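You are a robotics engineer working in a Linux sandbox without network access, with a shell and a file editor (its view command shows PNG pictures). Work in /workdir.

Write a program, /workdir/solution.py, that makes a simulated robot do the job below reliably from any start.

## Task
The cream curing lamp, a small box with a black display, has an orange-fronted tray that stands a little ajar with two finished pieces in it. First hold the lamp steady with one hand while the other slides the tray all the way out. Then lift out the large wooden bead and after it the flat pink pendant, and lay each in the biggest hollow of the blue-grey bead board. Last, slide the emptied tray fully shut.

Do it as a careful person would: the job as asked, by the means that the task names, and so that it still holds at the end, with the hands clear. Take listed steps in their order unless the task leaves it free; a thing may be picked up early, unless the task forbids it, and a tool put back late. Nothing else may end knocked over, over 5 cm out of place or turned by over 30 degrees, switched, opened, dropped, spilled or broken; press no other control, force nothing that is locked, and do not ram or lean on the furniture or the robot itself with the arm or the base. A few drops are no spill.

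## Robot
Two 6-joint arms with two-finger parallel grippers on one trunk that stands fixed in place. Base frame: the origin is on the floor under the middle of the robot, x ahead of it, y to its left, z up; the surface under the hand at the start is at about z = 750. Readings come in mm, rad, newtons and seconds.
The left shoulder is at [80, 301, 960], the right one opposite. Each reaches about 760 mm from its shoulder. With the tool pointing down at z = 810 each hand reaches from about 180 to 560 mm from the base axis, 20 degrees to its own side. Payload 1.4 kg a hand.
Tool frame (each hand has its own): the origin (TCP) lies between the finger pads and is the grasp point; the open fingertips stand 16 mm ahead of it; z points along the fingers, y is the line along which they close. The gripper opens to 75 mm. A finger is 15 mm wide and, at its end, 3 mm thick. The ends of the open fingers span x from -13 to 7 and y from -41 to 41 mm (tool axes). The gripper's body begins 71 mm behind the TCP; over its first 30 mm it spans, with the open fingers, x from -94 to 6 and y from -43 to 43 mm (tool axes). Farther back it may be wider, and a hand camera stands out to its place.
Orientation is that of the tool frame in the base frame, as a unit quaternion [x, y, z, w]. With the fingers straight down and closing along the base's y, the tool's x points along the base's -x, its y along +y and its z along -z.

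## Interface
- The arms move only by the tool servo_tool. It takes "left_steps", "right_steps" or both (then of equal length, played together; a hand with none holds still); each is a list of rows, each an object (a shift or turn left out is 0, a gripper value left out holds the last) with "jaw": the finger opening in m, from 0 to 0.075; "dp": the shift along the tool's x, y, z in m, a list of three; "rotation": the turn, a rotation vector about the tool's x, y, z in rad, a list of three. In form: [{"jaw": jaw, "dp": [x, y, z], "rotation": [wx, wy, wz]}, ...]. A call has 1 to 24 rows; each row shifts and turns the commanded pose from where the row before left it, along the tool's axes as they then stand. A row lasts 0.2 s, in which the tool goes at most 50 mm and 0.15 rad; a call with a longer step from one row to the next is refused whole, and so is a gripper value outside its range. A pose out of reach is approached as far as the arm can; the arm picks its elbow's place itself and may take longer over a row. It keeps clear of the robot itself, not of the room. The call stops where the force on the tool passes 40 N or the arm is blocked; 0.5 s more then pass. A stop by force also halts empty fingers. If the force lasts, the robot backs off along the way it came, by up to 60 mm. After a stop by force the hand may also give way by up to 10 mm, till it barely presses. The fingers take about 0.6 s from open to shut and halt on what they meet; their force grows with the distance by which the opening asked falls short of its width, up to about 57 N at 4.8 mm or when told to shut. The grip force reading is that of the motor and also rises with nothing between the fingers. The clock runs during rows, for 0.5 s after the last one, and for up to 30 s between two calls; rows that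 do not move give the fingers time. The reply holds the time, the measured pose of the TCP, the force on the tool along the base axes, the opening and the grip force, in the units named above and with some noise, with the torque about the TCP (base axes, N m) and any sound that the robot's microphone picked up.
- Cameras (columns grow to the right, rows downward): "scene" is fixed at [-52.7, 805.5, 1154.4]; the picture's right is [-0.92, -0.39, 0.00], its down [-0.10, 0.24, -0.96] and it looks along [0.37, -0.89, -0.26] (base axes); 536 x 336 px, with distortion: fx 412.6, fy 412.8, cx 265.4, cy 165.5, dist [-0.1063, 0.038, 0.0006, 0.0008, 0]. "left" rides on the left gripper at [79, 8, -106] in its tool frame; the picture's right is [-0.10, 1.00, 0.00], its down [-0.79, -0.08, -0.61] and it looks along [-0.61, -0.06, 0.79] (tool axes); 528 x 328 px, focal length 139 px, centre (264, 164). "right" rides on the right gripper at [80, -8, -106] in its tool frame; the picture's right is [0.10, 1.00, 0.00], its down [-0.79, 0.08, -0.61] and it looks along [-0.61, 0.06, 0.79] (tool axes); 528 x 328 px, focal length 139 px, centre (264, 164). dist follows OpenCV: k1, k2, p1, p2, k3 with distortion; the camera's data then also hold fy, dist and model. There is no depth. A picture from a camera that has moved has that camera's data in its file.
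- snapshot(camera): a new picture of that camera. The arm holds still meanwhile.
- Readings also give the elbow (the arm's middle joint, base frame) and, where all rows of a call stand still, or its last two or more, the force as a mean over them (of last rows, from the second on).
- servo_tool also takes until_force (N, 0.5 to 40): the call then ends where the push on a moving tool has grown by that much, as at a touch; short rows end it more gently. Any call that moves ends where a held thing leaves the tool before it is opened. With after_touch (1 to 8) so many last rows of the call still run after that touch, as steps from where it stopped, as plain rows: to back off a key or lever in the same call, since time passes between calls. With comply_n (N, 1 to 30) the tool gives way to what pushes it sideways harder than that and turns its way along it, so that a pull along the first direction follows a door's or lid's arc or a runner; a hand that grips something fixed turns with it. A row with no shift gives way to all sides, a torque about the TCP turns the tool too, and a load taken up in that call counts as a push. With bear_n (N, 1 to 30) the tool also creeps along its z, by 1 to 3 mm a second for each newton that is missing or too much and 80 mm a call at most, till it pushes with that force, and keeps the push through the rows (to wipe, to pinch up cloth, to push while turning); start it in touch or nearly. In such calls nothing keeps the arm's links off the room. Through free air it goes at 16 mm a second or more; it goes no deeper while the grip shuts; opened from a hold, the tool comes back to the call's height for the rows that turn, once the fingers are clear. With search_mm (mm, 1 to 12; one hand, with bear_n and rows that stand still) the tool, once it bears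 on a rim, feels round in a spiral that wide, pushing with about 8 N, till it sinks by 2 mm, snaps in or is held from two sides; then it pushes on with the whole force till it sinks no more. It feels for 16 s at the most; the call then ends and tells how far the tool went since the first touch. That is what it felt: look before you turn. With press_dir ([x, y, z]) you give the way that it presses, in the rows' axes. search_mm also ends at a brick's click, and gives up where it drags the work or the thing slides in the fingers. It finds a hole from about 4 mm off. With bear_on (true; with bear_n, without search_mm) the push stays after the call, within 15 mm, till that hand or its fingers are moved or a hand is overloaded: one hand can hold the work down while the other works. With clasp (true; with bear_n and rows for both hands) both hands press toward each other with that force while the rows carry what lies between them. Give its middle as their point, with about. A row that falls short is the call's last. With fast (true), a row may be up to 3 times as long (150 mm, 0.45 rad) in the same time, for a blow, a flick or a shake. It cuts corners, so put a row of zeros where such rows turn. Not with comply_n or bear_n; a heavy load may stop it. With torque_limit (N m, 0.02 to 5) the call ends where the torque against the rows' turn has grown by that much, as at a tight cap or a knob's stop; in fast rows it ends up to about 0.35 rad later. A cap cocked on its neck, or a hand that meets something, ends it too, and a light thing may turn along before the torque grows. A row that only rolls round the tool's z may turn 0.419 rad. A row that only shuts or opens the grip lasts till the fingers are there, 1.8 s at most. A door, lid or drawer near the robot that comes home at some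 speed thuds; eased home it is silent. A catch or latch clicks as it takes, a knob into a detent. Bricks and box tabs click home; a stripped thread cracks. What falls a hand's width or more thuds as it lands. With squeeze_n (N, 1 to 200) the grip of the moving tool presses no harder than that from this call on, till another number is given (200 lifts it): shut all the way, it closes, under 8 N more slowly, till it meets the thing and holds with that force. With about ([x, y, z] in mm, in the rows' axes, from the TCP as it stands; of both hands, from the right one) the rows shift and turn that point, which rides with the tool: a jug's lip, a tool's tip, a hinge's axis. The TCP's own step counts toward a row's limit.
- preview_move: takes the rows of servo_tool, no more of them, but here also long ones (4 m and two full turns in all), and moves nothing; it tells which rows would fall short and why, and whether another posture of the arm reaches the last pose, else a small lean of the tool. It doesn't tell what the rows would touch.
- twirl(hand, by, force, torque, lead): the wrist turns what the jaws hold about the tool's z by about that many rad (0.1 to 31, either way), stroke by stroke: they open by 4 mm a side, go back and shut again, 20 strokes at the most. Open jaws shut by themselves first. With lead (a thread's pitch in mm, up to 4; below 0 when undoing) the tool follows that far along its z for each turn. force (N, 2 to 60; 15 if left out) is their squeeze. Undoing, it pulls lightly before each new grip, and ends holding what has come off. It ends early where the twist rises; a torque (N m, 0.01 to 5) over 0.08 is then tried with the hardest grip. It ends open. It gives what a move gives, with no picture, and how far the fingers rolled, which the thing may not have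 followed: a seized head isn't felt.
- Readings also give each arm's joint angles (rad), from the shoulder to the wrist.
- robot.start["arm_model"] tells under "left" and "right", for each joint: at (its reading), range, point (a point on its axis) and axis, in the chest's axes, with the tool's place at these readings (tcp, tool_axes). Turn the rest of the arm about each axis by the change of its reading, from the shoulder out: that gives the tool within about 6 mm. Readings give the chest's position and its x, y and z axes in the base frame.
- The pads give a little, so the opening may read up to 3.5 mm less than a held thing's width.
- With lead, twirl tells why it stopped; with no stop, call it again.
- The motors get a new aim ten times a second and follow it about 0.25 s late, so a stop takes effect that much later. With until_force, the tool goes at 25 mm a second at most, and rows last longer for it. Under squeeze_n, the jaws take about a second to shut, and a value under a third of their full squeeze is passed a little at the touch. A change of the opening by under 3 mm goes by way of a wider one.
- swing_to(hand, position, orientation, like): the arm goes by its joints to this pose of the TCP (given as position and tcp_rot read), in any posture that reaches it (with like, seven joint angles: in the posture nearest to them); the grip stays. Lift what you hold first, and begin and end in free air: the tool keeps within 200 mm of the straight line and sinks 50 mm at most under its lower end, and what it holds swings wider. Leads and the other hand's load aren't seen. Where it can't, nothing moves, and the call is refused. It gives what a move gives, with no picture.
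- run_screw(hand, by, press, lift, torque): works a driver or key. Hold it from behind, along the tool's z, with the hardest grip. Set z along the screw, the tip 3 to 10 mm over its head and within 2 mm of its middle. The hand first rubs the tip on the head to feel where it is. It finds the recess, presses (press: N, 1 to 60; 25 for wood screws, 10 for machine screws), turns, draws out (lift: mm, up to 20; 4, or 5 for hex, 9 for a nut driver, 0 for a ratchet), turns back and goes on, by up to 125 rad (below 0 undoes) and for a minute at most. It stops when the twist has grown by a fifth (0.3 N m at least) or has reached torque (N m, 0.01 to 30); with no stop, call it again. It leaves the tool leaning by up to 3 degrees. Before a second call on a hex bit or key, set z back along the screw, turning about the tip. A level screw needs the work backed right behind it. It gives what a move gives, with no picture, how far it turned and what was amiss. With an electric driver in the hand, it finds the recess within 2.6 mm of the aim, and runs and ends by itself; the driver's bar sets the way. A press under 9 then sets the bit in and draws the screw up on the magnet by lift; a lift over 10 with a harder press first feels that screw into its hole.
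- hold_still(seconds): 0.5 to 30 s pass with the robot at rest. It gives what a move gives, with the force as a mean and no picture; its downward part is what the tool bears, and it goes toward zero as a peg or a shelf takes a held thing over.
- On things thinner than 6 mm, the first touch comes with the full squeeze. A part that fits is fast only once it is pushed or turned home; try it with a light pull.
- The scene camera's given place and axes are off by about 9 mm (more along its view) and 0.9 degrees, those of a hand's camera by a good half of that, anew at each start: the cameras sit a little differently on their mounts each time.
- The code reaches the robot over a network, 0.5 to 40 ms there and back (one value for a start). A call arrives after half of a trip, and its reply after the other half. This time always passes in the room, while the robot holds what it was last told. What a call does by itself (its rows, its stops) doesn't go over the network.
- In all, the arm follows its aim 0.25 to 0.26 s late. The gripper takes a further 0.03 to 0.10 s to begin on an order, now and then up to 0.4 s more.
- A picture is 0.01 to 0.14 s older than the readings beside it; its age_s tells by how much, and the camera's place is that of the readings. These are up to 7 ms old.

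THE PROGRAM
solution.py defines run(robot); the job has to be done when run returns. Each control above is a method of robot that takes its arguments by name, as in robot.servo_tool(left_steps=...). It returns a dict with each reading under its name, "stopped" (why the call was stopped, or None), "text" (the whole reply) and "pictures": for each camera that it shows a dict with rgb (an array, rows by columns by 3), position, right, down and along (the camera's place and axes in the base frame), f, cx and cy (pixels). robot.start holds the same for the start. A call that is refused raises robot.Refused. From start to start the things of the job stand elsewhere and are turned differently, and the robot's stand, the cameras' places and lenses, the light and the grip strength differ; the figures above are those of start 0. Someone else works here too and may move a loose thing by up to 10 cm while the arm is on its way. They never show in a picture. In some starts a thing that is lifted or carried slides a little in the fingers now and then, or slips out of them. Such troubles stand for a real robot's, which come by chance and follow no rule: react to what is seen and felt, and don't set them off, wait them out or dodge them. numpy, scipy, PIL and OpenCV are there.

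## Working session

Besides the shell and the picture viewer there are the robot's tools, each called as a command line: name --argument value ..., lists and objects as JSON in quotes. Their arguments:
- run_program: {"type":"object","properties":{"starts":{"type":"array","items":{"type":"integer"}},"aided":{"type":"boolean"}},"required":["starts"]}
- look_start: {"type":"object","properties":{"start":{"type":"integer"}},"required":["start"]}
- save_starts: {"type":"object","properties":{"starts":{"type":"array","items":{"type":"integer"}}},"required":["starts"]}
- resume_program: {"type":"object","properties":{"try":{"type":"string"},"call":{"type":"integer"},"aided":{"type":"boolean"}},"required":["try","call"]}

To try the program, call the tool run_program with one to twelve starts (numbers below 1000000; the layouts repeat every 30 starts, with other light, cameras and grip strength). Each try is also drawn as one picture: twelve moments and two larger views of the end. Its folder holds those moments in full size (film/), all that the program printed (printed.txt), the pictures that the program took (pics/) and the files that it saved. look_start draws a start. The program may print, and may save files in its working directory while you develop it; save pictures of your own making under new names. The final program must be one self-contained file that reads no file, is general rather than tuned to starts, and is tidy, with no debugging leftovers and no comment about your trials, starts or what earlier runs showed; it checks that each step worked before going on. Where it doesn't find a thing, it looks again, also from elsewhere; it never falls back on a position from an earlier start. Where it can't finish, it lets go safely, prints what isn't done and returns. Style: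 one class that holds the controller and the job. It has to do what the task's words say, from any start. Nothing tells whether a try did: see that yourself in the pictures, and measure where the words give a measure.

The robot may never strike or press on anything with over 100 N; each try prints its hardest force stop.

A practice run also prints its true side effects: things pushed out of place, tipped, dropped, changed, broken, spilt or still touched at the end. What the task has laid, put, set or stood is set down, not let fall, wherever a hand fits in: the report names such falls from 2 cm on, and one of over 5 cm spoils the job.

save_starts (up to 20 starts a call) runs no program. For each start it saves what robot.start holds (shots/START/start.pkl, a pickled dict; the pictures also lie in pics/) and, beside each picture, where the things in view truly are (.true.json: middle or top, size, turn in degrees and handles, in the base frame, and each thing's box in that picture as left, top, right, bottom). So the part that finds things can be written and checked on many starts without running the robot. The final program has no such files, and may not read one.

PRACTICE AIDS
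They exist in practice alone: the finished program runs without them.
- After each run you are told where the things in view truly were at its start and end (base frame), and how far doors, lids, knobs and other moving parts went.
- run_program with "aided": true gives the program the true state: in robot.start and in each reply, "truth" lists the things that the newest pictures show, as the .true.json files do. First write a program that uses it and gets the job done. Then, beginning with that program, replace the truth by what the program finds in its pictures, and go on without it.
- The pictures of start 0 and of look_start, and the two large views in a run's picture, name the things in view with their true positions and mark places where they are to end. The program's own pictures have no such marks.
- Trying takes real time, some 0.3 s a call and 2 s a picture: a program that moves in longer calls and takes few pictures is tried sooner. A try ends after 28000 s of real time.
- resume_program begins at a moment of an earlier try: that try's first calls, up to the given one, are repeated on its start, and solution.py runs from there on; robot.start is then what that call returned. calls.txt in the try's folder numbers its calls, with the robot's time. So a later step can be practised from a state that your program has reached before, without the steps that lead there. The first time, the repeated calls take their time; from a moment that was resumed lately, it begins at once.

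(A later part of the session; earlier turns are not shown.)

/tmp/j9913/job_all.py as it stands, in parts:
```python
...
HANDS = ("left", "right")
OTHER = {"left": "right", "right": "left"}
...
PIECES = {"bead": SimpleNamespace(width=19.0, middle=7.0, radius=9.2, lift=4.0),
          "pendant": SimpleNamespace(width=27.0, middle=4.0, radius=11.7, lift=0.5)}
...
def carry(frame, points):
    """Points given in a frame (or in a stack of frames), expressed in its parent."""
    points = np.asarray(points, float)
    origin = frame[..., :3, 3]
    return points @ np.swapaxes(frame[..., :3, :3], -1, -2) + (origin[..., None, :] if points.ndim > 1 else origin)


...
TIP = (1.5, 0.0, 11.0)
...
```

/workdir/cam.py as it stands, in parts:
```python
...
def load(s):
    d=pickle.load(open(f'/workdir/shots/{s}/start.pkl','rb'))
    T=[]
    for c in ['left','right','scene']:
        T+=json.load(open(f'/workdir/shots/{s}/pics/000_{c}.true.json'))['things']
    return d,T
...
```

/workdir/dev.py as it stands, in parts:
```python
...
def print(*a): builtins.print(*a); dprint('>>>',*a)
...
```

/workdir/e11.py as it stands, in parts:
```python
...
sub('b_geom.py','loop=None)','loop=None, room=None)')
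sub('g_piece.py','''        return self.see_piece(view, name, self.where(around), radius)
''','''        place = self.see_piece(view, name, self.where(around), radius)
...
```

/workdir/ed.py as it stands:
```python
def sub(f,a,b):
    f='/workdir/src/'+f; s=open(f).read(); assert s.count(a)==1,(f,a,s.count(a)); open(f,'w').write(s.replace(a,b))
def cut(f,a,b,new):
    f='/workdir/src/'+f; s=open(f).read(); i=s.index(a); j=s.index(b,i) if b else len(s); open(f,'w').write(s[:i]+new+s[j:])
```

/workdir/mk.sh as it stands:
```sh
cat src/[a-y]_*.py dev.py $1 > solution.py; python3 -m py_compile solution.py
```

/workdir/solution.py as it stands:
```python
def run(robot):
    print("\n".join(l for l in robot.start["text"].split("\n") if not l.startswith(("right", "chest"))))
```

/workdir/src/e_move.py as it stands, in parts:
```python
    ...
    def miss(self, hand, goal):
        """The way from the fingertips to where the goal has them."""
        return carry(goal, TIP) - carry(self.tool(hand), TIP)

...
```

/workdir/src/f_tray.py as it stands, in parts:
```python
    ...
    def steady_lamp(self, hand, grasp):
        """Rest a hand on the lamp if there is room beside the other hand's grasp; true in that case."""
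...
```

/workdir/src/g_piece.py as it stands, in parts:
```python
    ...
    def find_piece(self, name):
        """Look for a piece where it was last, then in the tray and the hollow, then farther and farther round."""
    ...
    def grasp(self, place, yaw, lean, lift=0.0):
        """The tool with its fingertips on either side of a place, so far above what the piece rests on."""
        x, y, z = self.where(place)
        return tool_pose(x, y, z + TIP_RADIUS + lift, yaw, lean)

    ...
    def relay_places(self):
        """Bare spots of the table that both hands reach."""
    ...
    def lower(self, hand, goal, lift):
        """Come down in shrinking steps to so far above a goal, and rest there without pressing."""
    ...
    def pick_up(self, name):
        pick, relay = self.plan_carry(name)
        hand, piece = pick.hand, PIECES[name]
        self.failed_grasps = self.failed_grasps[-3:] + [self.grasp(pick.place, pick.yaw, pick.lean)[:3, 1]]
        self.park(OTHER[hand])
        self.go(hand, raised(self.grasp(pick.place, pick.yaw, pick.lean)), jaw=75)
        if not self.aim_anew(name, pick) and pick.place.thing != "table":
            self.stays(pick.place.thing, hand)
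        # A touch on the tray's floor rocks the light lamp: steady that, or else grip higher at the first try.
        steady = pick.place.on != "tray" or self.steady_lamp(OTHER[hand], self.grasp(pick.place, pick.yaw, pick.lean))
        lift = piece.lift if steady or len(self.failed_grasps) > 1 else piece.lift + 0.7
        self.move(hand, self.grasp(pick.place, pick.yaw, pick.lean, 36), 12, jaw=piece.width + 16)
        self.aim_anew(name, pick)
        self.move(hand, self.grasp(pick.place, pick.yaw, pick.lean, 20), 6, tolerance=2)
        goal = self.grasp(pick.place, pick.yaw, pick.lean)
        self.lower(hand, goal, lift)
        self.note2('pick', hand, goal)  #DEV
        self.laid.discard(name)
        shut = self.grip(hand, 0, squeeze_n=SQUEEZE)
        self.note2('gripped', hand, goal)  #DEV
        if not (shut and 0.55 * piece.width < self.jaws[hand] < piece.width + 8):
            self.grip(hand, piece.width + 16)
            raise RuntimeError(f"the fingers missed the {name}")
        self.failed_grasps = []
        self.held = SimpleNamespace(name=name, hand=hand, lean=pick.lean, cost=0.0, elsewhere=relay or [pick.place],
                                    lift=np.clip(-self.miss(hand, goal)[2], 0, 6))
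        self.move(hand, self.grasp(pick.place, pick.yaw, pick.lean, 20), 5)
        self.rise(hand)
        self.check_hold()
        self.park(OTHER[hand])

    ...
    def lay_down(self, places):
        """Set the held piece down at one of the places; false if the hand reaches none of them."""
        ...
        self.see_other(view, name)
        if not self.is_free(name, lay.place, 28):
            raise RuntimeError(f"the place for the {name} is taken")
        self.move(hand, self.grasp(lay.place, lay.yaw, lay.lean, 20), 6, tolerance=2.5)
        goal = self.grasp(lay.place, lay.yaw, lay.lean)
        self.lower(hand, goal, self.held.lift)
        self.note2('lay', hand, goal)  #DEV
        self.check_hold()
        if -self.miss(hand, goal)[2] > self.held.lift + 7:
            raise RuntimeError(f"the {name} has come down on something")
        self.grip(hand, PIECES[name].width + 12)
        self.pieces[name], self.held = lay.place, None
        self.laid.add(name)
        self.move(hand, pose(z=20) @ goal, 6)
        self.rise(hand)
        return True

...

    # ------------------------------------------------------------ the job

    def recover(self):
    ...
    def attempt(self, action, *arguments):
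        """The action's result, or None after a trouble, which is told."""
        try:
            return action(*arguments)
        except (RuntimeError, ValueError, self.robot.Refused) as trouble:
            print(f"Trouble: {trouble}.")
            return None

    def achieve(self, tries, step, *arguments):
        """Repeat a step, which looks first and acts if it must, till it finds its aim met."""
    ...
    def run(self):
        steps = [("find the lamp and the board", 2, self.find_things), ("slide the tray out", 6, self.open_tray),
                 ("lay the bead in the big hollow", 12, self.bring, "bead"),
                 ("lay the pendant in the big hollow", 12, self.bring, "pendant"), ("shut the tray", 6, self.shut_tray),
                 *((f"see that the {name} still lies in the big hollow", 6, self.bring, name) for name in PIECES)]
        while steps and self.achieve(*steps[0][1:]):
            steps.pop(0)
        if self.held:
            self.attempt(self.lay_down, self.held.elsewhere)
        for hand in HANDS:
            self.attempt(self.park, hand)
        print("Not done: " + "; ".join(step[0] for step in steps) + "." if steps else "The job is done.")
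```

View /tmp/a.png

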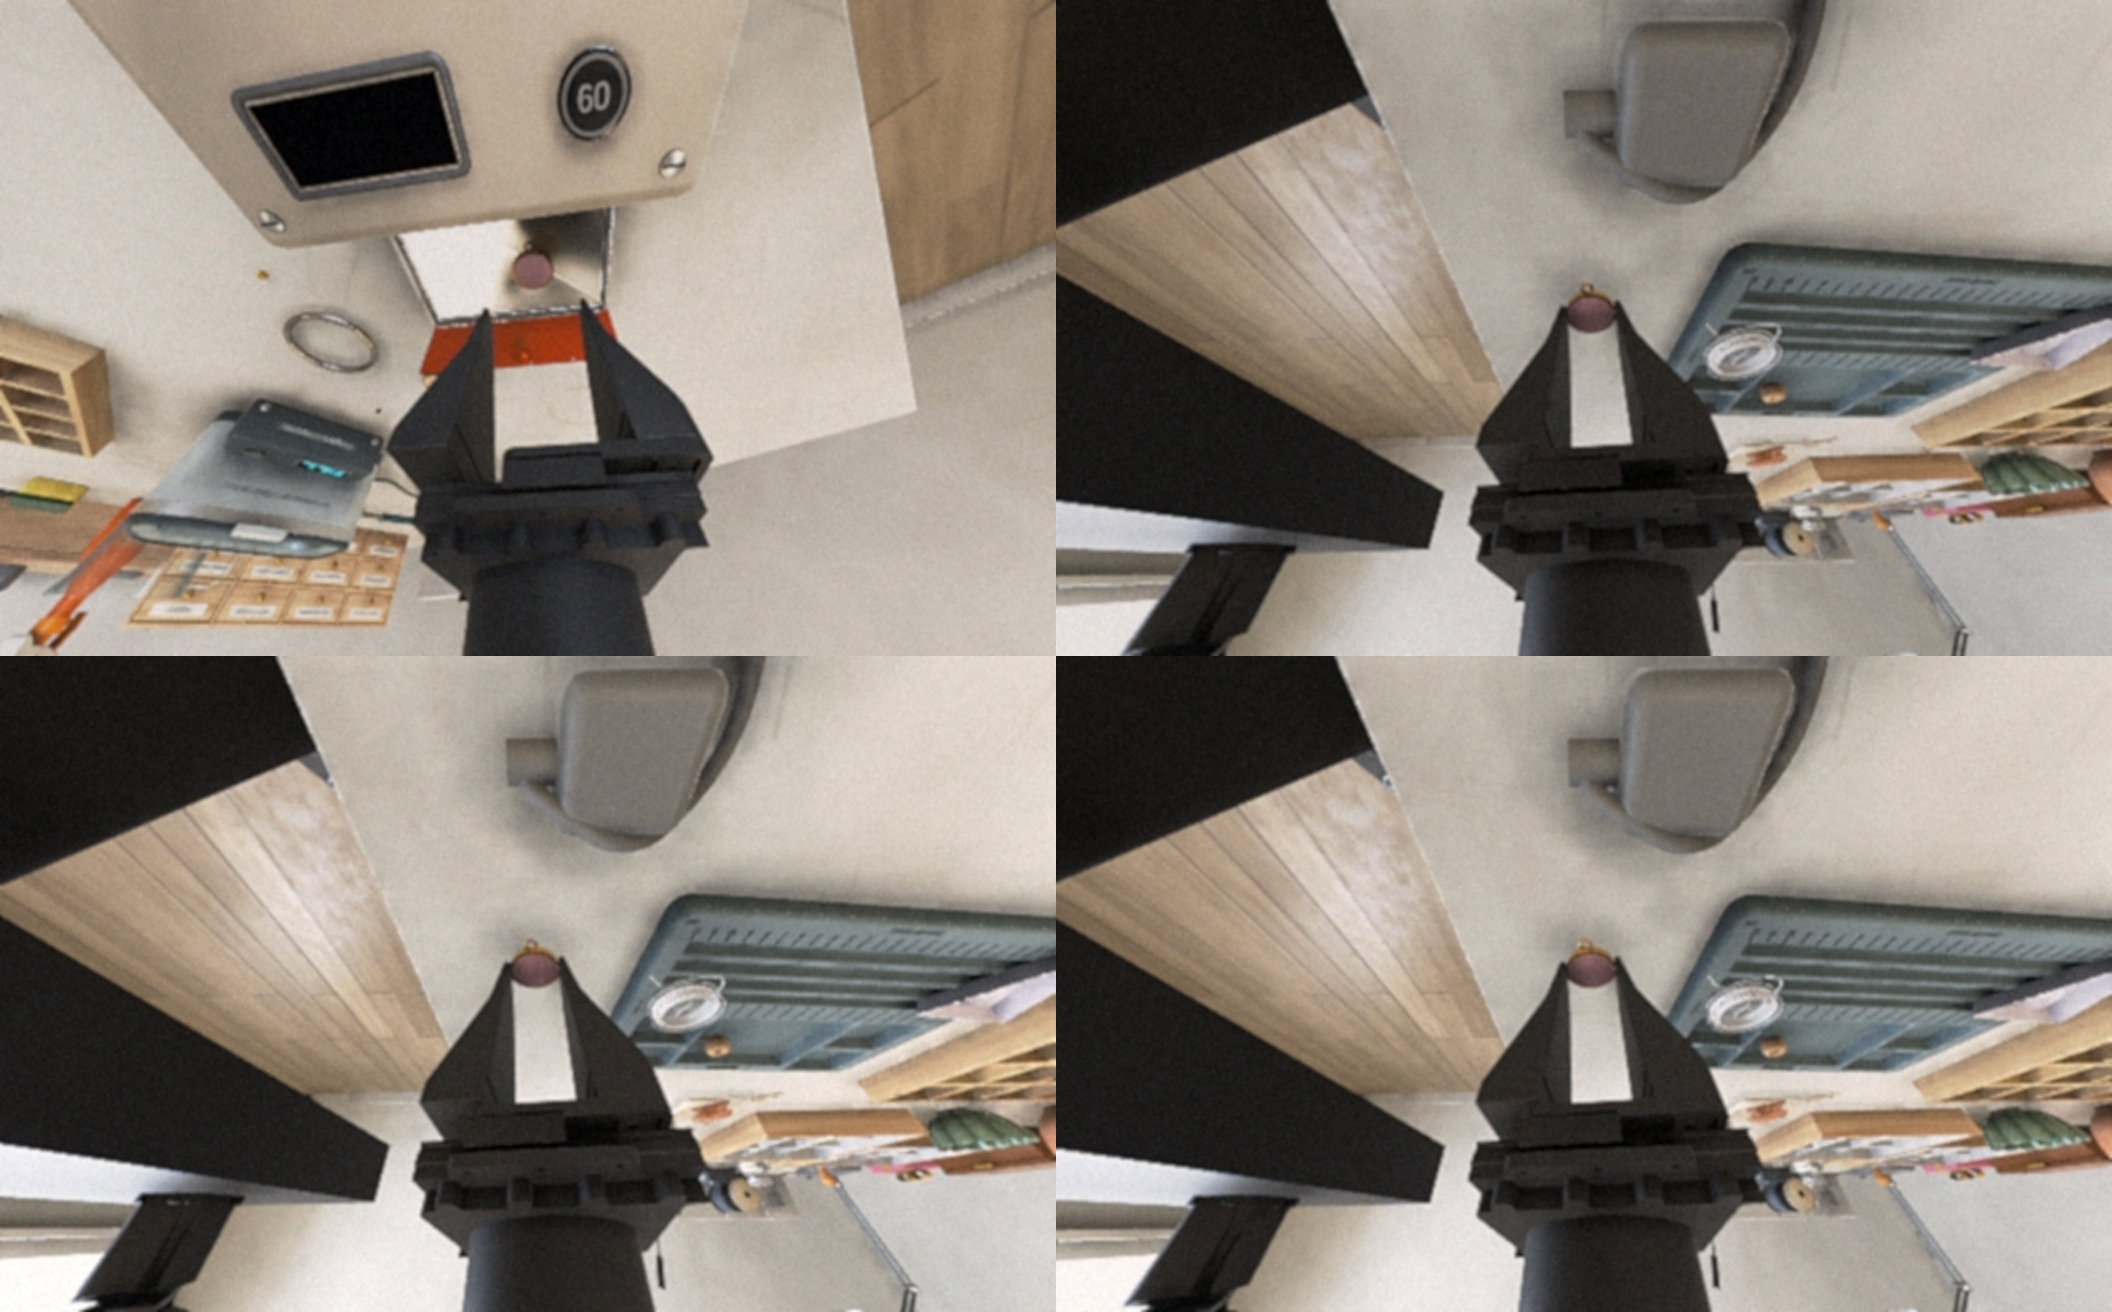

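resume_program --try "041_start313" --call 156

```text
start 313: the program ran to its end; ended at 298 s after 0 calls; force stops 0; side effects: pendant is still touched; picture: runs/042_start313/film.png
truly, at the start (base frame, mm): uv resin lamp middle [386.0, 127.0, 790.0], turned 141.0 degrees; uv lamp tray middle [412.0, 160.0, 768.0], slid to 20.0 (shut 0.0, open 95.0); large wooden bead middle [429.0, 146.0, 771.0], turned 141.0 degrees; near bead board big well top [559.0, -220.0, 754.0], turned 175.0 degrees; resin pendant middle [397.0, 165.0, 766.0], turned 141.0 degrees; uv lamp start key middle [373.0, 175.0, 829.0], slid to -0.0 (shut 0.0, open 2.0); uv resin lamp plug middle [385.0, -9.0, 771.0], turned -90.0 degrees; uv resin lamp cord middle [398.0, 9.0, 772.0]; clear elastic spool middle [467.0, -149.0, 770.0], turned 175.0 degrees; resin pendant middle [613.0, 254.0, 752.0], turned -60.0 degrees; resin pendant middle [623.0, 289.0, 752.0], turned -85.0 degrees; metal bangle middle [625.0, 160.0, 753.0], turned -90.0 degrees; near bead board middle [563.0, -175.0, 757.0], turned 175.0 degrees
truly, at the end (base frame, mm): uv resin lamp middle [386.0, 127.0, 790.0], turned 141.0 degrees; uv lamp tray middle [459.0, 219.0, 768.0], slid to 94.9 (shut 0.0, open 95.0); large wooden bead middle [529.0, -219.0, 761.0], turned 172.0 degrees; near bead board big well top [559.0, -220.0, 754.0], turned 175.0 degrees; resin pendant middle [361.0, -94.0, 753.0], turned 8.0 degrees; uv resin lamp plug middle [385.0, -9.0, 771.0], turned -90.0 degrees; uv resin lamp cord middle [398.0, 9.0, 772.0]; clear elastic spool middle [467.0, -149.0, 770.0], turned 175.0 degrees; near bead board middle [563.0, -175.0, 757.0], turned 175.0 degrees; uv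 lamp start key middle [374.0, 175.0, 829.0], slid to -0.0 (shut 0.0, open 2.0); white triangle scoop middle [660.0, -141.0, 770.0], turned 21.0 degrees; metal bangle middle [625.0, 160.0, 753.0], turned -90.0 degrees; hair claw jaw middle [626.0, -426.0, 767.0], turned to -0.0 degrees (shut 0.0, open 38.0); orange segment hair claw middle [627.0, -423.0, 757.0], turned -90.0 degrees; resin pendant middle [613.0, 254.0, 752.0], turned -60.0 degrees; lid middle [605.0, -575.0, 815.0], turned -90.0 degrees
truly, parts that move: uv lamp tray slides from 0 (shut) to 95 (open) mm: 20 at the start, 20 to 95 on the way, 94.9 at the end; uv lamp start key slides from 0 (shut) to 2 (open) mm: -0 at the start, -0 to -0 on the way, -0 at the end; dial turns from 0 (shut) to 355 (open) degrees: 0 at the start, 0 to 0 on the way, 0 at the end; hair claw jaw turns from 0 (shut) to 38 (open) degrees: -0 at the start, -0 to -0 on the way, -0 at the end; cleaner lid turns from 0 (shut) to 102 (open) degrees: -0 at the start, -0 to -0 on the way, -0 at the end
time_s: 298.4
left_position: [355.9, -112.8, 771.8]
left_tcp_rot: [0.677, 0.725, -0.07, 0.103]
left_contact_force: [-2.9, 4.6, 6.9]
left_torque: [0.04, -0.04, 0.05]
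left_gripper_width: 25.7
left_grasp_force: 12.9
left_joint angles: [0.963, 1.047, 0.0, 1.072, 0.791, 1.478, -0.529]
left_elbow: [201.9, 96.1, 1092.0]
left joints allow a turn about the tool's z of: [1.396, -2.618]
```

```bash
cd /workdir && cat > t60.py <<'EOF'
import pickle,glob,numpy as np
from offline import *
rows=[]
for f in sorted(glob.glob('runs/0[23]*/log.pkl')):
    if f[5:8]<'028': continue
    log=pickle.load(open(f,'rb')); w={}
    for i,(n,k,r) in enumerate(log):
        for h in HANDS:
            if h+'_gripper_width' in r: w[h]=r[h+'_gripper_width'],r[h+'_contact_force'],r[h+'_position']
        if n=='note' and k['tag'] in('lay','pick'):
            g=carry(r['goal'],TIP); t=carry(r['tool'],TIP); z=g[2]-5-750
            on='table' if abs(z)<.01 else 'hollow' if z<9 else 'tray'
            wid=w[k['hand']][0]
            name=('bead' if wid<22 else 'pendant') if k['tag']=='lay' else ('bead' if wid<39 else 'pendant')
            rows.append((k['tag'],on,name,t[2]-g[2],f[5:-8],k['hand']))
for tag in('pick','lay'):
    for on in('tray','table','hollow'):
        for name in PIECES:
            v=[x[3] for x in rows if x[:3]==(tag,on,name)]
            if v: print(tag,on,name,len(v),np.percentile(v,[0,10,50,90,100]))
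print([ (x[4],x[5],round(x[3],1)) for x in rows if x[:3]==('lay','table','pendant')])
EOF
python3 t60.py; grep -h -B3 "missed" runs/03[35]*/dev.txt runs/037*/dev.txt | grep -v piece | cut -c1-140 | head -40
```

```text
pick tray bead 40 [0.6 1.2 3.  4.8 6.2]
pick tray pendant 43 [-1.6 -0.7  0.7  2.1  4.9]
pick table bead 10 [1.5 2.8 4.1 6.4 7.7]
pick table pendant 6 [0.7 0.9 1.7 2.3 2.6]
pick hollow bead 1 [4.1 4.1 4.1 4.1 4.1]
pick hollow pendant 3 [0.  1.6 8.  8.6 8.8]
lay table bead 5 [3.4 4.  5.  8.  8.9]
lay table pendant 6 [1.2 1.3 1.8 4.  4.2]
lay hollow bead 42 [ 0.1  1.3  3.9 12.3 17.5]
lay hollow pendant 37 [-2.8 -0.4  1.1  2.4  6.2]
[('029_start12', 'left', np.float64(1.3)), ('029_start25', 'left', np.float64(4.2)), ('030_start25', 'left', np.float64(3.7)), ('035_start157', 'left', np.float64(1.5)), ('035_start162', 'left', np.float64(1.2)), ('037_start300', 'left', np.float64(2.2))]
[227 t306] lower left miss(lamp axes) [ 0.5 -1.7 -1.5] F [ 1.1 -0.5  1.2] slant 17.2 w 43.7
[229 t306] pick left miss(lamp axes) [ 1.6 -2.2 -2.7] F [-0.7  1.   0. ] slant 17.2 w 43.7
[231 t310] gripped left miss(lamp axes) [ 0.9 -2.5 -2.7] F [ 0.9 -2.5 -0. ] slant 17.2 w 0.0
>>> Trouble: the fingers missed the pendant.
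```

```bash
cd /workdir && python3 - <<'EOF'
from ed import sub
sub('g_piece.py','''        # A touch on the tray's floor rocks the light lamp: steady that, or else grip higher at the first try.
        steady = pick.place.on != "tray" or self.steady_lamp(OTHER[hand], self.grasp(pick.place, pick.yaw, pick.lean))
        lift = piece.lift if steady or len(self.failed_grasps) > 1 else piece.lift + 0.7
''','''        # A touch on the tray's floor rocks the light lamp: steady that, or else grip higher. After a miss, grip lower.
        steady = pick.place.on != "tray" or self.steady_lamp(OTHER[hand], self.grasp(pick.place, pick.yaw, pick.lean))
        lift = piece.lift + 0.7 * (not steady) - (len(self.failed_grasps) - 1) * (2.0 if pick.place.on == "table" else 0.8)
''')
sub('g_piece.py','''                                    lift=np.clip(-self.miss(hand, goal)[2], 0, 6))''','''                                    lift=np.clip(-self.miss(hand, goal)[2], 0, 6), leeway=7.0)''')
sub('g_piece.py','''        if -self.miss(hand, goal)[2] > self.held.lift + 7:
            raise''','''        # The height of bare table is known less well than that of a thing in view.
        if -self.miss(hand, goal)[2] > self.held.lift + self.held.leeway + 7 * (lay.place.on == "table"):
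            self.held.leeway += 4
            raise''')
sub('g_piece.py','''    # ------------------------------------------------------------ the job
''','''    def let_go(self):
        """Set a piece that is still held down where it came from or on bare table; true once the hands are empty."""
        return self.held is None or self.lay_down(self.held.elsewhere + self.relay_places())

    # ------------------------------------------------------------ the job
''')
sub('g_piece.py','''        if self.held:
            self.attempt(self.lay_down, self.held.elsewhere)
''','''        self.achieve(4, self.let_go)
''')
EOF
python3 - <<'EOF'
import pickle,glob,numpy as np
from offline import *
for f in sorted(glob.glob('runs/0[23]*/log.pkl')):
    if f[5:8]<'028': continue
    log=pickle.load(open(f,'rb'))
    for i,(n,k,r) in enumerate(log):
        if n=='note' and k['tag']=='lay':
            d=carry(r['tool'],TIP)[2]-carry(r['goal'],TIP)[2]
            if d>7.5: print(f,i,d)
EOF
ls -d runs/*start13 runs/*start43 runs/*start22 runs/*start5 2>/dev/null
```

```text
runs/034_start120/log.pkl 274 12.860362617420606
runs/034_start120/log.pkl 307 15.923416657803159
runs/034_start120/log.pkl 336 16.26892963334467
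runs/034_start120/log.pkl 373 16.590179240216003
runs/034_start120/log.pkl 404 17.50978878544379
runs/035_start153/log.pkl 116 8.896580629916912
runs/012_start5
runs/019_start13
runs/020_start13
runs/020_start22
runs/030_start5
```

```bash
cd /workdir && sed -n '/slipped\|stopped/,$p' runs/034_start120/dev.txt | grep -v "see \|lower" | cut -c1-170 | head -50; tail -30 runs/020_start13/dev.txt | cut -c1-170
```

```text
>>> Trouble: the bead slipped out of the fingers.
[117 t161] piece right pendant -- []
[118 t161] piece right bead board top [-116.3  -38.6   12. ] loop None err [ 12.4  18.9 -10.8] 1 ['0.39 -0.10 1.20 1.00 0.00 0.17 0.21']
[119 t161] carry right 1.4 0.9 0.5 []
[123 t165] piece right bead board top [-117.9  -38.8   12. ] loop None err [ 12.6  21.8 -10.6] 1 ['0.39 -0.10 1.20 1.00 0.00 0.17 0.21']
[128 t170] piece right bead board top [-117.8  -38.3   12. ] loop None err [ 13.   21.5 -10.6] 1 ['0.35 -0.10 1.21 1.00 0.00 0.18 0.16']
[136 t177] pick right miss(lamp axes) [ 1.3 -0.4 -4.1] F [-5.9  6.2  1.6] slant 28.6 w 35.6
[138 t179] gripped right miss(lamp axes) [ 0.3  0.3 -3.5] F [ 1.6 -1.1 -0.2] slant 28.6 w 0.0
>>> Trouble: the fingers missed the bead.
[148 t192] piece right pendant -- []
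[149 t192] piece right bead -- ['0.02 0.00 1.21 0.34 0.00 0.01 0.07']
[157 t206] piece left pendant tray [  18.2 -116.    14. ] loop 20.0 err [-5.5  6.  -3.8] 1 ['0.31 -0.01 1.04 1.00 0.05 0.23 0.02', '0.11 0.00 0.73 0.44 0.17 0.09 0.13', '
[158 t206] piece left bead table [458.7  26.9   0. ] loop None err [  6.7  11.9 -12. ] 1 ['0.35 -0.10 1.16 1.00 0.00 0.16 0.26', '0.29 0.02 1.02 0.28 0.00 0.13 0.05', '0.
[164 t210] piece left pendant tray [  17.1 -118.1   14. ] loop 40.0 err [-9.4  8.3 -4.1] 1 ['0.32 -0.02 0.99 1.00 0.12 0.26 0.01', '0.15 0.00 0.51 0.47 0.15 0.33 0.15', '
[165 t210] piece left bead table [459.   31.4   0. ] loop None err [  7.   16.4 -12. ] 1 ['0.42 -0.10 1.19 1.00 0.00 0.19 0.37']
[166 t210] carry right 6.5 5.8 0.4 []
[171 t224] piece right bead table [462.1  32.9   0. ] loop None err [ 10.1  17.9 -12. ] 1 ['0.42 -0.10 1.15 1.00 0.00 0.18 0.38']
[174 t226] piece right bead table [465.5  32.5   0. ] loop None err [ 13.5  17.5 -12. ] 1 ['0.42 -0.10 1.17 1.00 0.00 0.20 0.35']
[188 t244] pick right miss(lamp axes) [ 4.2 -3.1 -7.7] F [ 7.1 -6.3  2.6] slant 22.9 w 35.0
[190 t247] gripped right miss(lamp axes) [  4.9  -4.8 -14.2] F [ 2.5 -2.1  2.2] slant 22.9 w 0.8
>>> Trouble: the fingers missed the bead.
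[199 t259] piece right pendant -- []
[200 t259] piece right bead table [465.6   0.8   0. ] loop None err [  4.6  13.8 -11. ] 1 ['0.39 -0.10 1.15 0.88 0.00 0.16 0.08']
[201 t259] carry right 8.0 7.0 0.5 []
[204 t264] piece right bead table [465.7   0.7   0. ] loop None err [  4.7  13.7 -11. ] 1 ['0.37 -0.10 1.13 0.94 0.00 0.15 0.07']
[207 t267] piece right bead table [468.3   1.3   0. ] loop None err [  7.3  14.3 -11. ] 1 ['0.40 -0.10 1.13 0.78 0.00 0.20 0.08']
[214 t273] pick right miss(lamp axes) [-0.5 -2.2 -4.6] F [-5.7  4.2 -1.6] slant 28.6 w 35.8
[216 t279] gripped right miss(lamp axes) [ 0.4 -2.3 -5.3] F [ 2.5 -1.4  1.8] slant 28.6 w 16.8
[230 t292] piece right pendant -- []
>>> Trouble: the right hand does not settle at its goal.
[245 t314] piece left pendant -- []
[258 t329] piece right pendant -- []
[273 t344] lay right miss(lamp axes) [  2.8  -8.3 -12.8] F [ 0.8 -0.2  1.2] slant 28.6 w 16.2
>>> Trouble: the bead has come down on something.
[281 t360] piece left pendant -- []
[294 t375] piece right pendant -- []
[306 t387] lay right miss(lamp axes) [  1.6  -6.6 -15.9] F [-0.4  0.5  1.3] slant 28.6 w 15.2
>>> Trouble: the bead has come down on something.
[314 t403] piece left pendant -- []
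[325 t417] piece right pendant -- []
[335 t428] lay right miss(lamp axes) [  1.9  -2.6 -16.3] F [0.  1.3 0.4] slant 28.6 w 15.2
>>> Trouble: the bead has come down on something.
[343 t444] piece left pendant -- []
[362 t458] piece right pendant -- []
[372 t470] lay right miss(lamp axes) [  1.3  -4.2 -16.6] F [ 2.3 -5.3 -0.2] slant 28.6 w 15.0
>>> Trouble: the bead has come down on something.
[380 t486] piece left pendant -- []
[393 t500] piece right pendant -- []
[403 t512] lay right miss(lamp axes) [  1.6  -3.7 -17.5] F [-2.6  5.1  0.5] slant 28.6 w 14.8
>>> Trouble: the bead has come down on something.
[271 t329] shut plan 0.6 left [-22.1  38.7  -3.1   0.2  -0.3  -0.1   0.1]
[271 t329] shut plan 56.7 right [43.3 43.5  0.3 -0.2 -0.4  0.3 -0.1]
[273 t332] see left lamp OK 0.95/77/0.92/d2 trav None 4.7
[277 t341] front left miss(lamp axes) [ 0.3  0.8 -0.6] F [-2.1 -1.8  2.8] slant 11.7 w 0.0
[280 t344] leaned left miss(lamp axes) [0.9 2.1 1.3] F [-2.9 -4.5 -0.7] slant 21.6 w 0.0
[285 t350] see left lamp OK 0.94/82/0.96/d7 trav 5.7 4.8
[286 t350] shut plan 0.6 left [20.4 37.2 -0.6 -0.2  0.2  0.1 -0.1]
[286 t350] shut plan 71.7 right [47.7 41.2  0.3 -0.  -0.3  0.2 -0.1]
[289 t360] see left lamp OK 0.91/75/0.69/d17 trav 3.8 4.8
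[293 t368] front left miss(lamp axes) [-0.2 -0.  -0.3] F [ 0.5 -0.3  2.2] slant 11.0 w 0.0
[296 t372] leaned left miss(lamp axes) [0.8 0.9 0.7] F [-1.4 -4.7 -1.5] slant 17.9 w 0.0
[302 t385] see left lamp OK 0.97/85/0.96/d8 trav 4.4 4.8
[303 t385] shut plan 0.5 left [-23.6  35.3  -2.8  -0.1  -0.3   0.    0.1]
[303 t385] shut plan 89.9 right [23.4 46.  -1.5  0.5  0.1  0.1  0.2]
[305 t389] see left lamp OK 0.94/81/0.93/d6 trav None 4.8
[310 t398] front left miss(lamp axes) [ 1.7  1.1 -3.3] F [-1.1  0.   1.9] slant 13.7 w 0.7
[313 t402] leaned left miss(lamp axes) [1.5 2.5 0.6] F [-9.7 -6.4  0.2] slant 17.6 w 0.6
[318 t408] see left lamp OK 0.95/83/0.95/d6 trav 4.1 4.5
[319 t408] shut plan 0.5 left [-21.2  40.4  -3.1   0.   -0.3   0.   -0.1]
[319 t408] shut plan 87.7 right [-33.8  45.9  -3.1   0.1   0.4   0.    0.1]
[321 t411] see left lamp OK 0.95/83/0.81/d6 trav 4.7 4.5
[325 t419] front left miss(lamp axes) [-1.8  1.1 -1. ] F [ 1.3 -0.2  2. ] slant 23.4 w 0.1
[328 t422] leaned left miss(lamp axes) [0.4 0.8 1.6] F [-4.8 -4.4 -0.5] slant 16.9 w 0.0
[333 t429] see left lamp OK 0.93/82/0.96/d5 trav 5.1 4.7
[334 t429] shut plan 0.5 left [-21.3  40.9  -3.1   0.   -0.3   0.2  -0. ]
[334 t429] shut plan 61.7 right [38.6 42.9  0.2 -0.1 -0.4  0.1 -0. ]
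[336 t434] see left lamp OK 0.92/81/0.84/d3 trav 4.8 4.7
[341 t443] front left miss(lamp axes) [ 1.2  1.  -1.4] F [ 0.7 -0.6  1.5] slant 20.2 w 0.1
[344 t446] leaned left miss(lamp axes) [1.2 0.9 1.4] F [-4.5 -4.  -0.3] slant 16.3 w 0.0
>>> Not done: shut the tray; see that the bead still lies in the big hollow; see that the pendant still lies in the big hollow.
```

```bash
cd /workdir && python3 - <<'EOF'
import pickle,numpy as np
for run in('019_start13','020_start13','020_start22'):
    log=pickle.load(open(f'runs/{run}/log.pkl','rb')); last=None
    print(run)
    for i,(n,k,r) in enumerate(log):
        T={t['name']:t for t in r.get('truth',[]) or []}
        s=[]
        for nme in('uv resin lamp plug','uv lamp tray','uv resin lamp'):
            if nme in T: s.append((nme[-4:],[round(x) for x in T[nme]['centre']] if nme!='uv lamp tray' else T[nme].get('now')))
        if r.get('pictures') and s!=last and s: print('  ',i,s); last=s
EOF
```

```text
019_start13
   0 [('plug', [385, -9, 771]), ('tray', 20.0), ('lamp', [386, 127, 790])]
   55 [('plug', [385, -9, 771]), ('tray', 95.0), ('lamp', [386, 127, 790])]
   234 [('tray', 94.2), ('lamp', [385, 127, 790])]
   251 [('plug', [350, 17, 772]), ('tray', 94.2), ('lamp', [385, 127, 790])]
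   275 [('plug', [352, 34, 778]), ('tray', 4.2), ('lamp', [385, 127, 790])]
   291 [('plug', [352, 35, 778]), ('tray', 3.8), ('lamp', [385, 127, 790])]
   306 [('plug', [352, 35, 778]), ('tray', 4.0), ('lamp', [385, 127, 790])]
   321 [('plug', [352, 35, 778]), ('tray', 4.1), ('lamp', [385, 127, 790])]
   336 [('plug', [352, 35, 778]), ('tray', 4.0), ('lamp', [385, 127, 790])]
020_start13
   0 [('plug', [385, -9, 771]), ('tray', 20.0), ('lamp', [386, 127, 790])]
   56 [('plug', [385, -9, 771]), ('tray', 95.0), ('lamp', [386, 127, 790])]
   270 [('plug', [357, 9, 776]), ('tray', 4.7), ('lamp', [386, 127, 790])]
   285 [('plug', [357, 9, 777]), ('tray', 4.8), ('lamp', [386, 127, 790])]
   318 [('plug', [357, 9, 777]), ('tray', 4.5), ('lamp', [386, 126, 790])]
   333 [('plug', [357, 10, 777]), ('tray', 4.7), ('lamp', [385, 126, 790])]
020_start22
   0 [('plug', [256, -159, 771]), ('tray', 20.0), ('lamp', [277, -31, 790])]
   53 [('plug', [216, -151, 774]), ('tray', 95.0), ('lamp', [277, -31, 790])]
   82 [('tray', 95.0), ('lamp', [277, -31, 790])]
   104 [('plug', [216, -151, 774]), ('tray', 95.0), ('lamp', [277, -31, 790])]
   128 [('tray', 95.0), ('lamp', [277, -31, 790])]
   151 [('plug', [216, -151, 774]), ('tray', 95.0), ('lamp', [277, -31, 790])]
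   156 [('tray', 95.0), ('lamp', [277, -31, 790])]
   173 [('plug', [218, -154, 771]), ('tray', 17.6), ('lamp', [268, -38, 790])]
   192 [('plug', [214, -154, 772]), ('tray', 18.1), ('lamp', [260, -44, 790])]
   211 [('plug', [209, -153, 773]), ('tray', 19.0), ('lamp', [253, -49, 790])]
   230 [('plug', [207, -153, 773]), ('tray', 19.8), ('lamp', [251, -52, 790])]
   249 [('plug', [206, -153, 773]), ('tray', 21.8), ('lamp', [250, -55, 790])]
```

```bash
cd /workdir && cat > m4.py <<'EOF'
def dev_main(J):
    J.achieve(2, J.find_things); J.achieve(6, J.open_tray)
    J.find_piece("bead"); J.pick_up("bead"); print("let go", J.achieve(4, J.let_go), J.pieces["bead"].on)
    J.achieve(12, J.bring, "bead")
    J.find_piece("pendant"); J.attempt(J.pick_up, "pendant"); print("let go", J.achieve(4, J.let_go), J.pieces["pendant"].on)
    J.run()
EOF
sh mk.sh m4.py && grep -c "def let_go" solution.py
```

```text
1
```

```bash
cd /workdir && ls && cat m4.py && cat mk.sh && cat final.sh && wc -l src/* solution.py
```

```text
__pycache__
ba.py
base.py
br.sh
cam.py
crop.py
dev.py
e1.py
e10.py
e11.py
e2.py
e3.py
e4.py
e5.py
e6.py
e7.py
e8.py
e9.py
ed.py
fake.py
fb.py
final.sh
fit.py
fk.sh
g.py
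kin.py
m1.py
m2.py
m3.py
m4.py
mk.sh
mont.py
offline.py
pc.sh
pics
plot.py
probe1.py
res.sh
runs
sh.sh
shots
solution.py
src
src_bak1
src_bak2
src_bak3
src_bak4
src_bak5
src_bak6
src_bak7
start0
t.py
t1.py
t10.py
t11.py
t12.py
t13.py
t14.py
t15.py
t16.py
t17.py
t18.py
t19.py
t1b.py
t2.py
t20.py
t21.py
t22.py
t23.py
t24.py
t25.py
t26.py
t27.py
t28.py
t29.py
t3.py
t30.py
t31.py
t32.py
t33.py
t34.py
t35.py
t36.py
t37.py
t38.py
t39.py
t4.py
t40.py
t41.py
t42.py
t43.py
t44.py
t45.py
t46.py
t47.py
t48.py
t49.py
t5.py
t50.py
t51.py
t52.py
t53.py
t54.py
t55.py
t56.py
t57.py
t58.py
t59.py
t6.py
t60.py
t7.py
t8.py
t9.py
tab.py
def dev_main(J):
    J.achieve(2, J.find_things); J.achieve(6, J.open_tray)
    J.find_piece("bead"); J.pick_up("bead"); print("let go", J.achieve(4, J.let_go), J.pieces["bead"].on)
    J.achieve(12, J.bring, "bead")
    J.find_piece("pendant"); J.attempt(J.pick_up, "pendant"); print("let go", J.achieve(4, J.let_go), J.pieces["pendant"].on)
    J.run()
cat src/[a-y]_*.py dev.py $1 > solution.py; python3 -m py_compile solution.py
cat src/[a-z]_*.py | grep -v '#DEV$' | python3 -c "
import sys,re
s=sys.stdin.read()
s=re.sub(r'\n\n\n+(    [#d])',r'\n\n\1',s)
s=re.sub(r'\n\n\n\n+','\n\n\n',s)
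sys.stdout.write(s)" > solution.py
python3 -m py_compile solution.py && wc -l solution.py
    67 src/a_head.py
   200 src/b_geom.py
   320 src/c_vision.py
   270 src/d_est.py
   229 src/e_move.py
   261 src/f_tray.py
   311 src/g_piece.py
     4 src/z_tail.py
  1704 solution.py
  3366 total
```

run_program --starts '[12]' --aided true

```text
start 12: the program ran to its end; ended at 612 s after 296 calls; force stops 0; side effects: none; picture: runs/043_start12/film.png
truly, at the start (base frame, mm): uv resin lamp middle [586.0, 96.0, 790.0], turned -151.0 degrees; uv lamp tray middle [566.0, 132.0, 768.0], slid to 20.0 (shut 0.0, open 95.0); large wooden bead middle [585.0, 143.0, 771.0], turned -151.0 degrees; near bead board big well top [573.0, -206.0, 754.0], turned -39.0 degrees; resin pendant middle [555.0, 121.0, 766.0], turned -151.0 degrees; white triangle scoop middle [445.0, -213.0, 770.0], turned 167.0 degrees; uv lamp start key middle [537.0, 103.0, 829.0], slid to -0.0 (shut 0.0, open 2.0); near bead board middle [545.0, -240.0, 757.0], turned -39.0 degrees; hair claw jaw middle [425.0, -390.0, 767.0], turned to -0.0 degrees (shut 0.0, open 38.0); orange segment hair claw middle [427.0, -389.0, 757.0], turned -135.0 degrees; cotton drawstring pouch middle [426.0, -402.0, 752.0], its own corners [[416.0, -325.0, 756.0], [348.0, -396.0, 756.0], [427.0, -475.0, 750.0], [494.0, -415.0, 752.0]], 100% lying open; lid middle [304.0, -481.0, 815.0], turned -135.0 degrees; clear elastic spool middle [609.0, -317.0, 770.0], turned -40.0 degrees; jar of blue pony beads middle [304.0, -481.0, 784.0], turned -135.0 degrees; pouch drawstring middle [407.0, -472.0, 752.0]
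truly, at the end (base frame, mm): uv resin lamp middle [586.0, 96.0, 790.0], turned -151.0 degrees; uv lamp tray middle [576.0, 115.0, 768.0], slid to -0.0 (shut 0.0, open 95.0); large wooden bead middle [556.0, -193.0, 761.0], turned 102.0 degrees; near bead board big well top [573.0, -206.0, 754.0], turned -39.0 degrees; resin pendant middle [586.0, -218.0, 756.0], turned 74.0 degrees; lid middle [304.0, -481.0, 815.0], turned -135.0 degrees; lid middle [251.0, -534.0, 815.0], turned -135.0 degrees; jar of blue pony beads middle [304.0, -481.0, 784.0], turned -135.0 degrees; jar of lilac round beads middle [251.0, -534.0, 784.0], turned -135.0 degrees; teaspoon middle [318.0, -551.0, 757.0], turned -131.0 degrees; hair claw jaw middle [425.0, -390.0, 767.0], turned to -0.0 degrees (shut 0.0, open 38.0); pouch drawstring middle [407.0, -472.0, 752.0]; cotton drawstring pouch middle [426.0, -402.0, 752.0], its own corners [[416.0, -325.0, 756.0], [348.0, -396.0, 756.0], [427.0, -475.0, 750.0], [494.0, -415.0, 752.0]], 100% lying open; orange segment hair claw middle [427.0, -389.0, 757.0], turned -135.0 degrees; kitchen scale middle [184.0, -700.0, 759.0], turned -135.0 degrees; white triangle scoop middle [445.0, -213.0, 770.0], turned 167.0 degrees
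truly, parts that move: uv lamp tray slides from 0 (shut) to 95 (open) mm: 20 at the start, -0 to 95 on the way, -0 at the end; uv lamp start key slides from 0 (shut) to 2 (open) mm: -0 at the start, -0 to -0 on the way, -0 at the end; hair claw jaw turns from 0 (shut) to 38 (open) degrees: -0 at the start, -0 to -0 on the way, -0 at the end; tweezer arm turns from 0 (shut) to 8 (open) degrees: -0 at the start, -0 to -0 on the way, -0 at the end; cleaner start key slides from 0 (shut) to 2 (open) mm: -0 at the start, -0 to -0 on the way, -0 at the end
let go True table
Trouble: the fingers missed the pendant.
let go True tray
The job is done.
```

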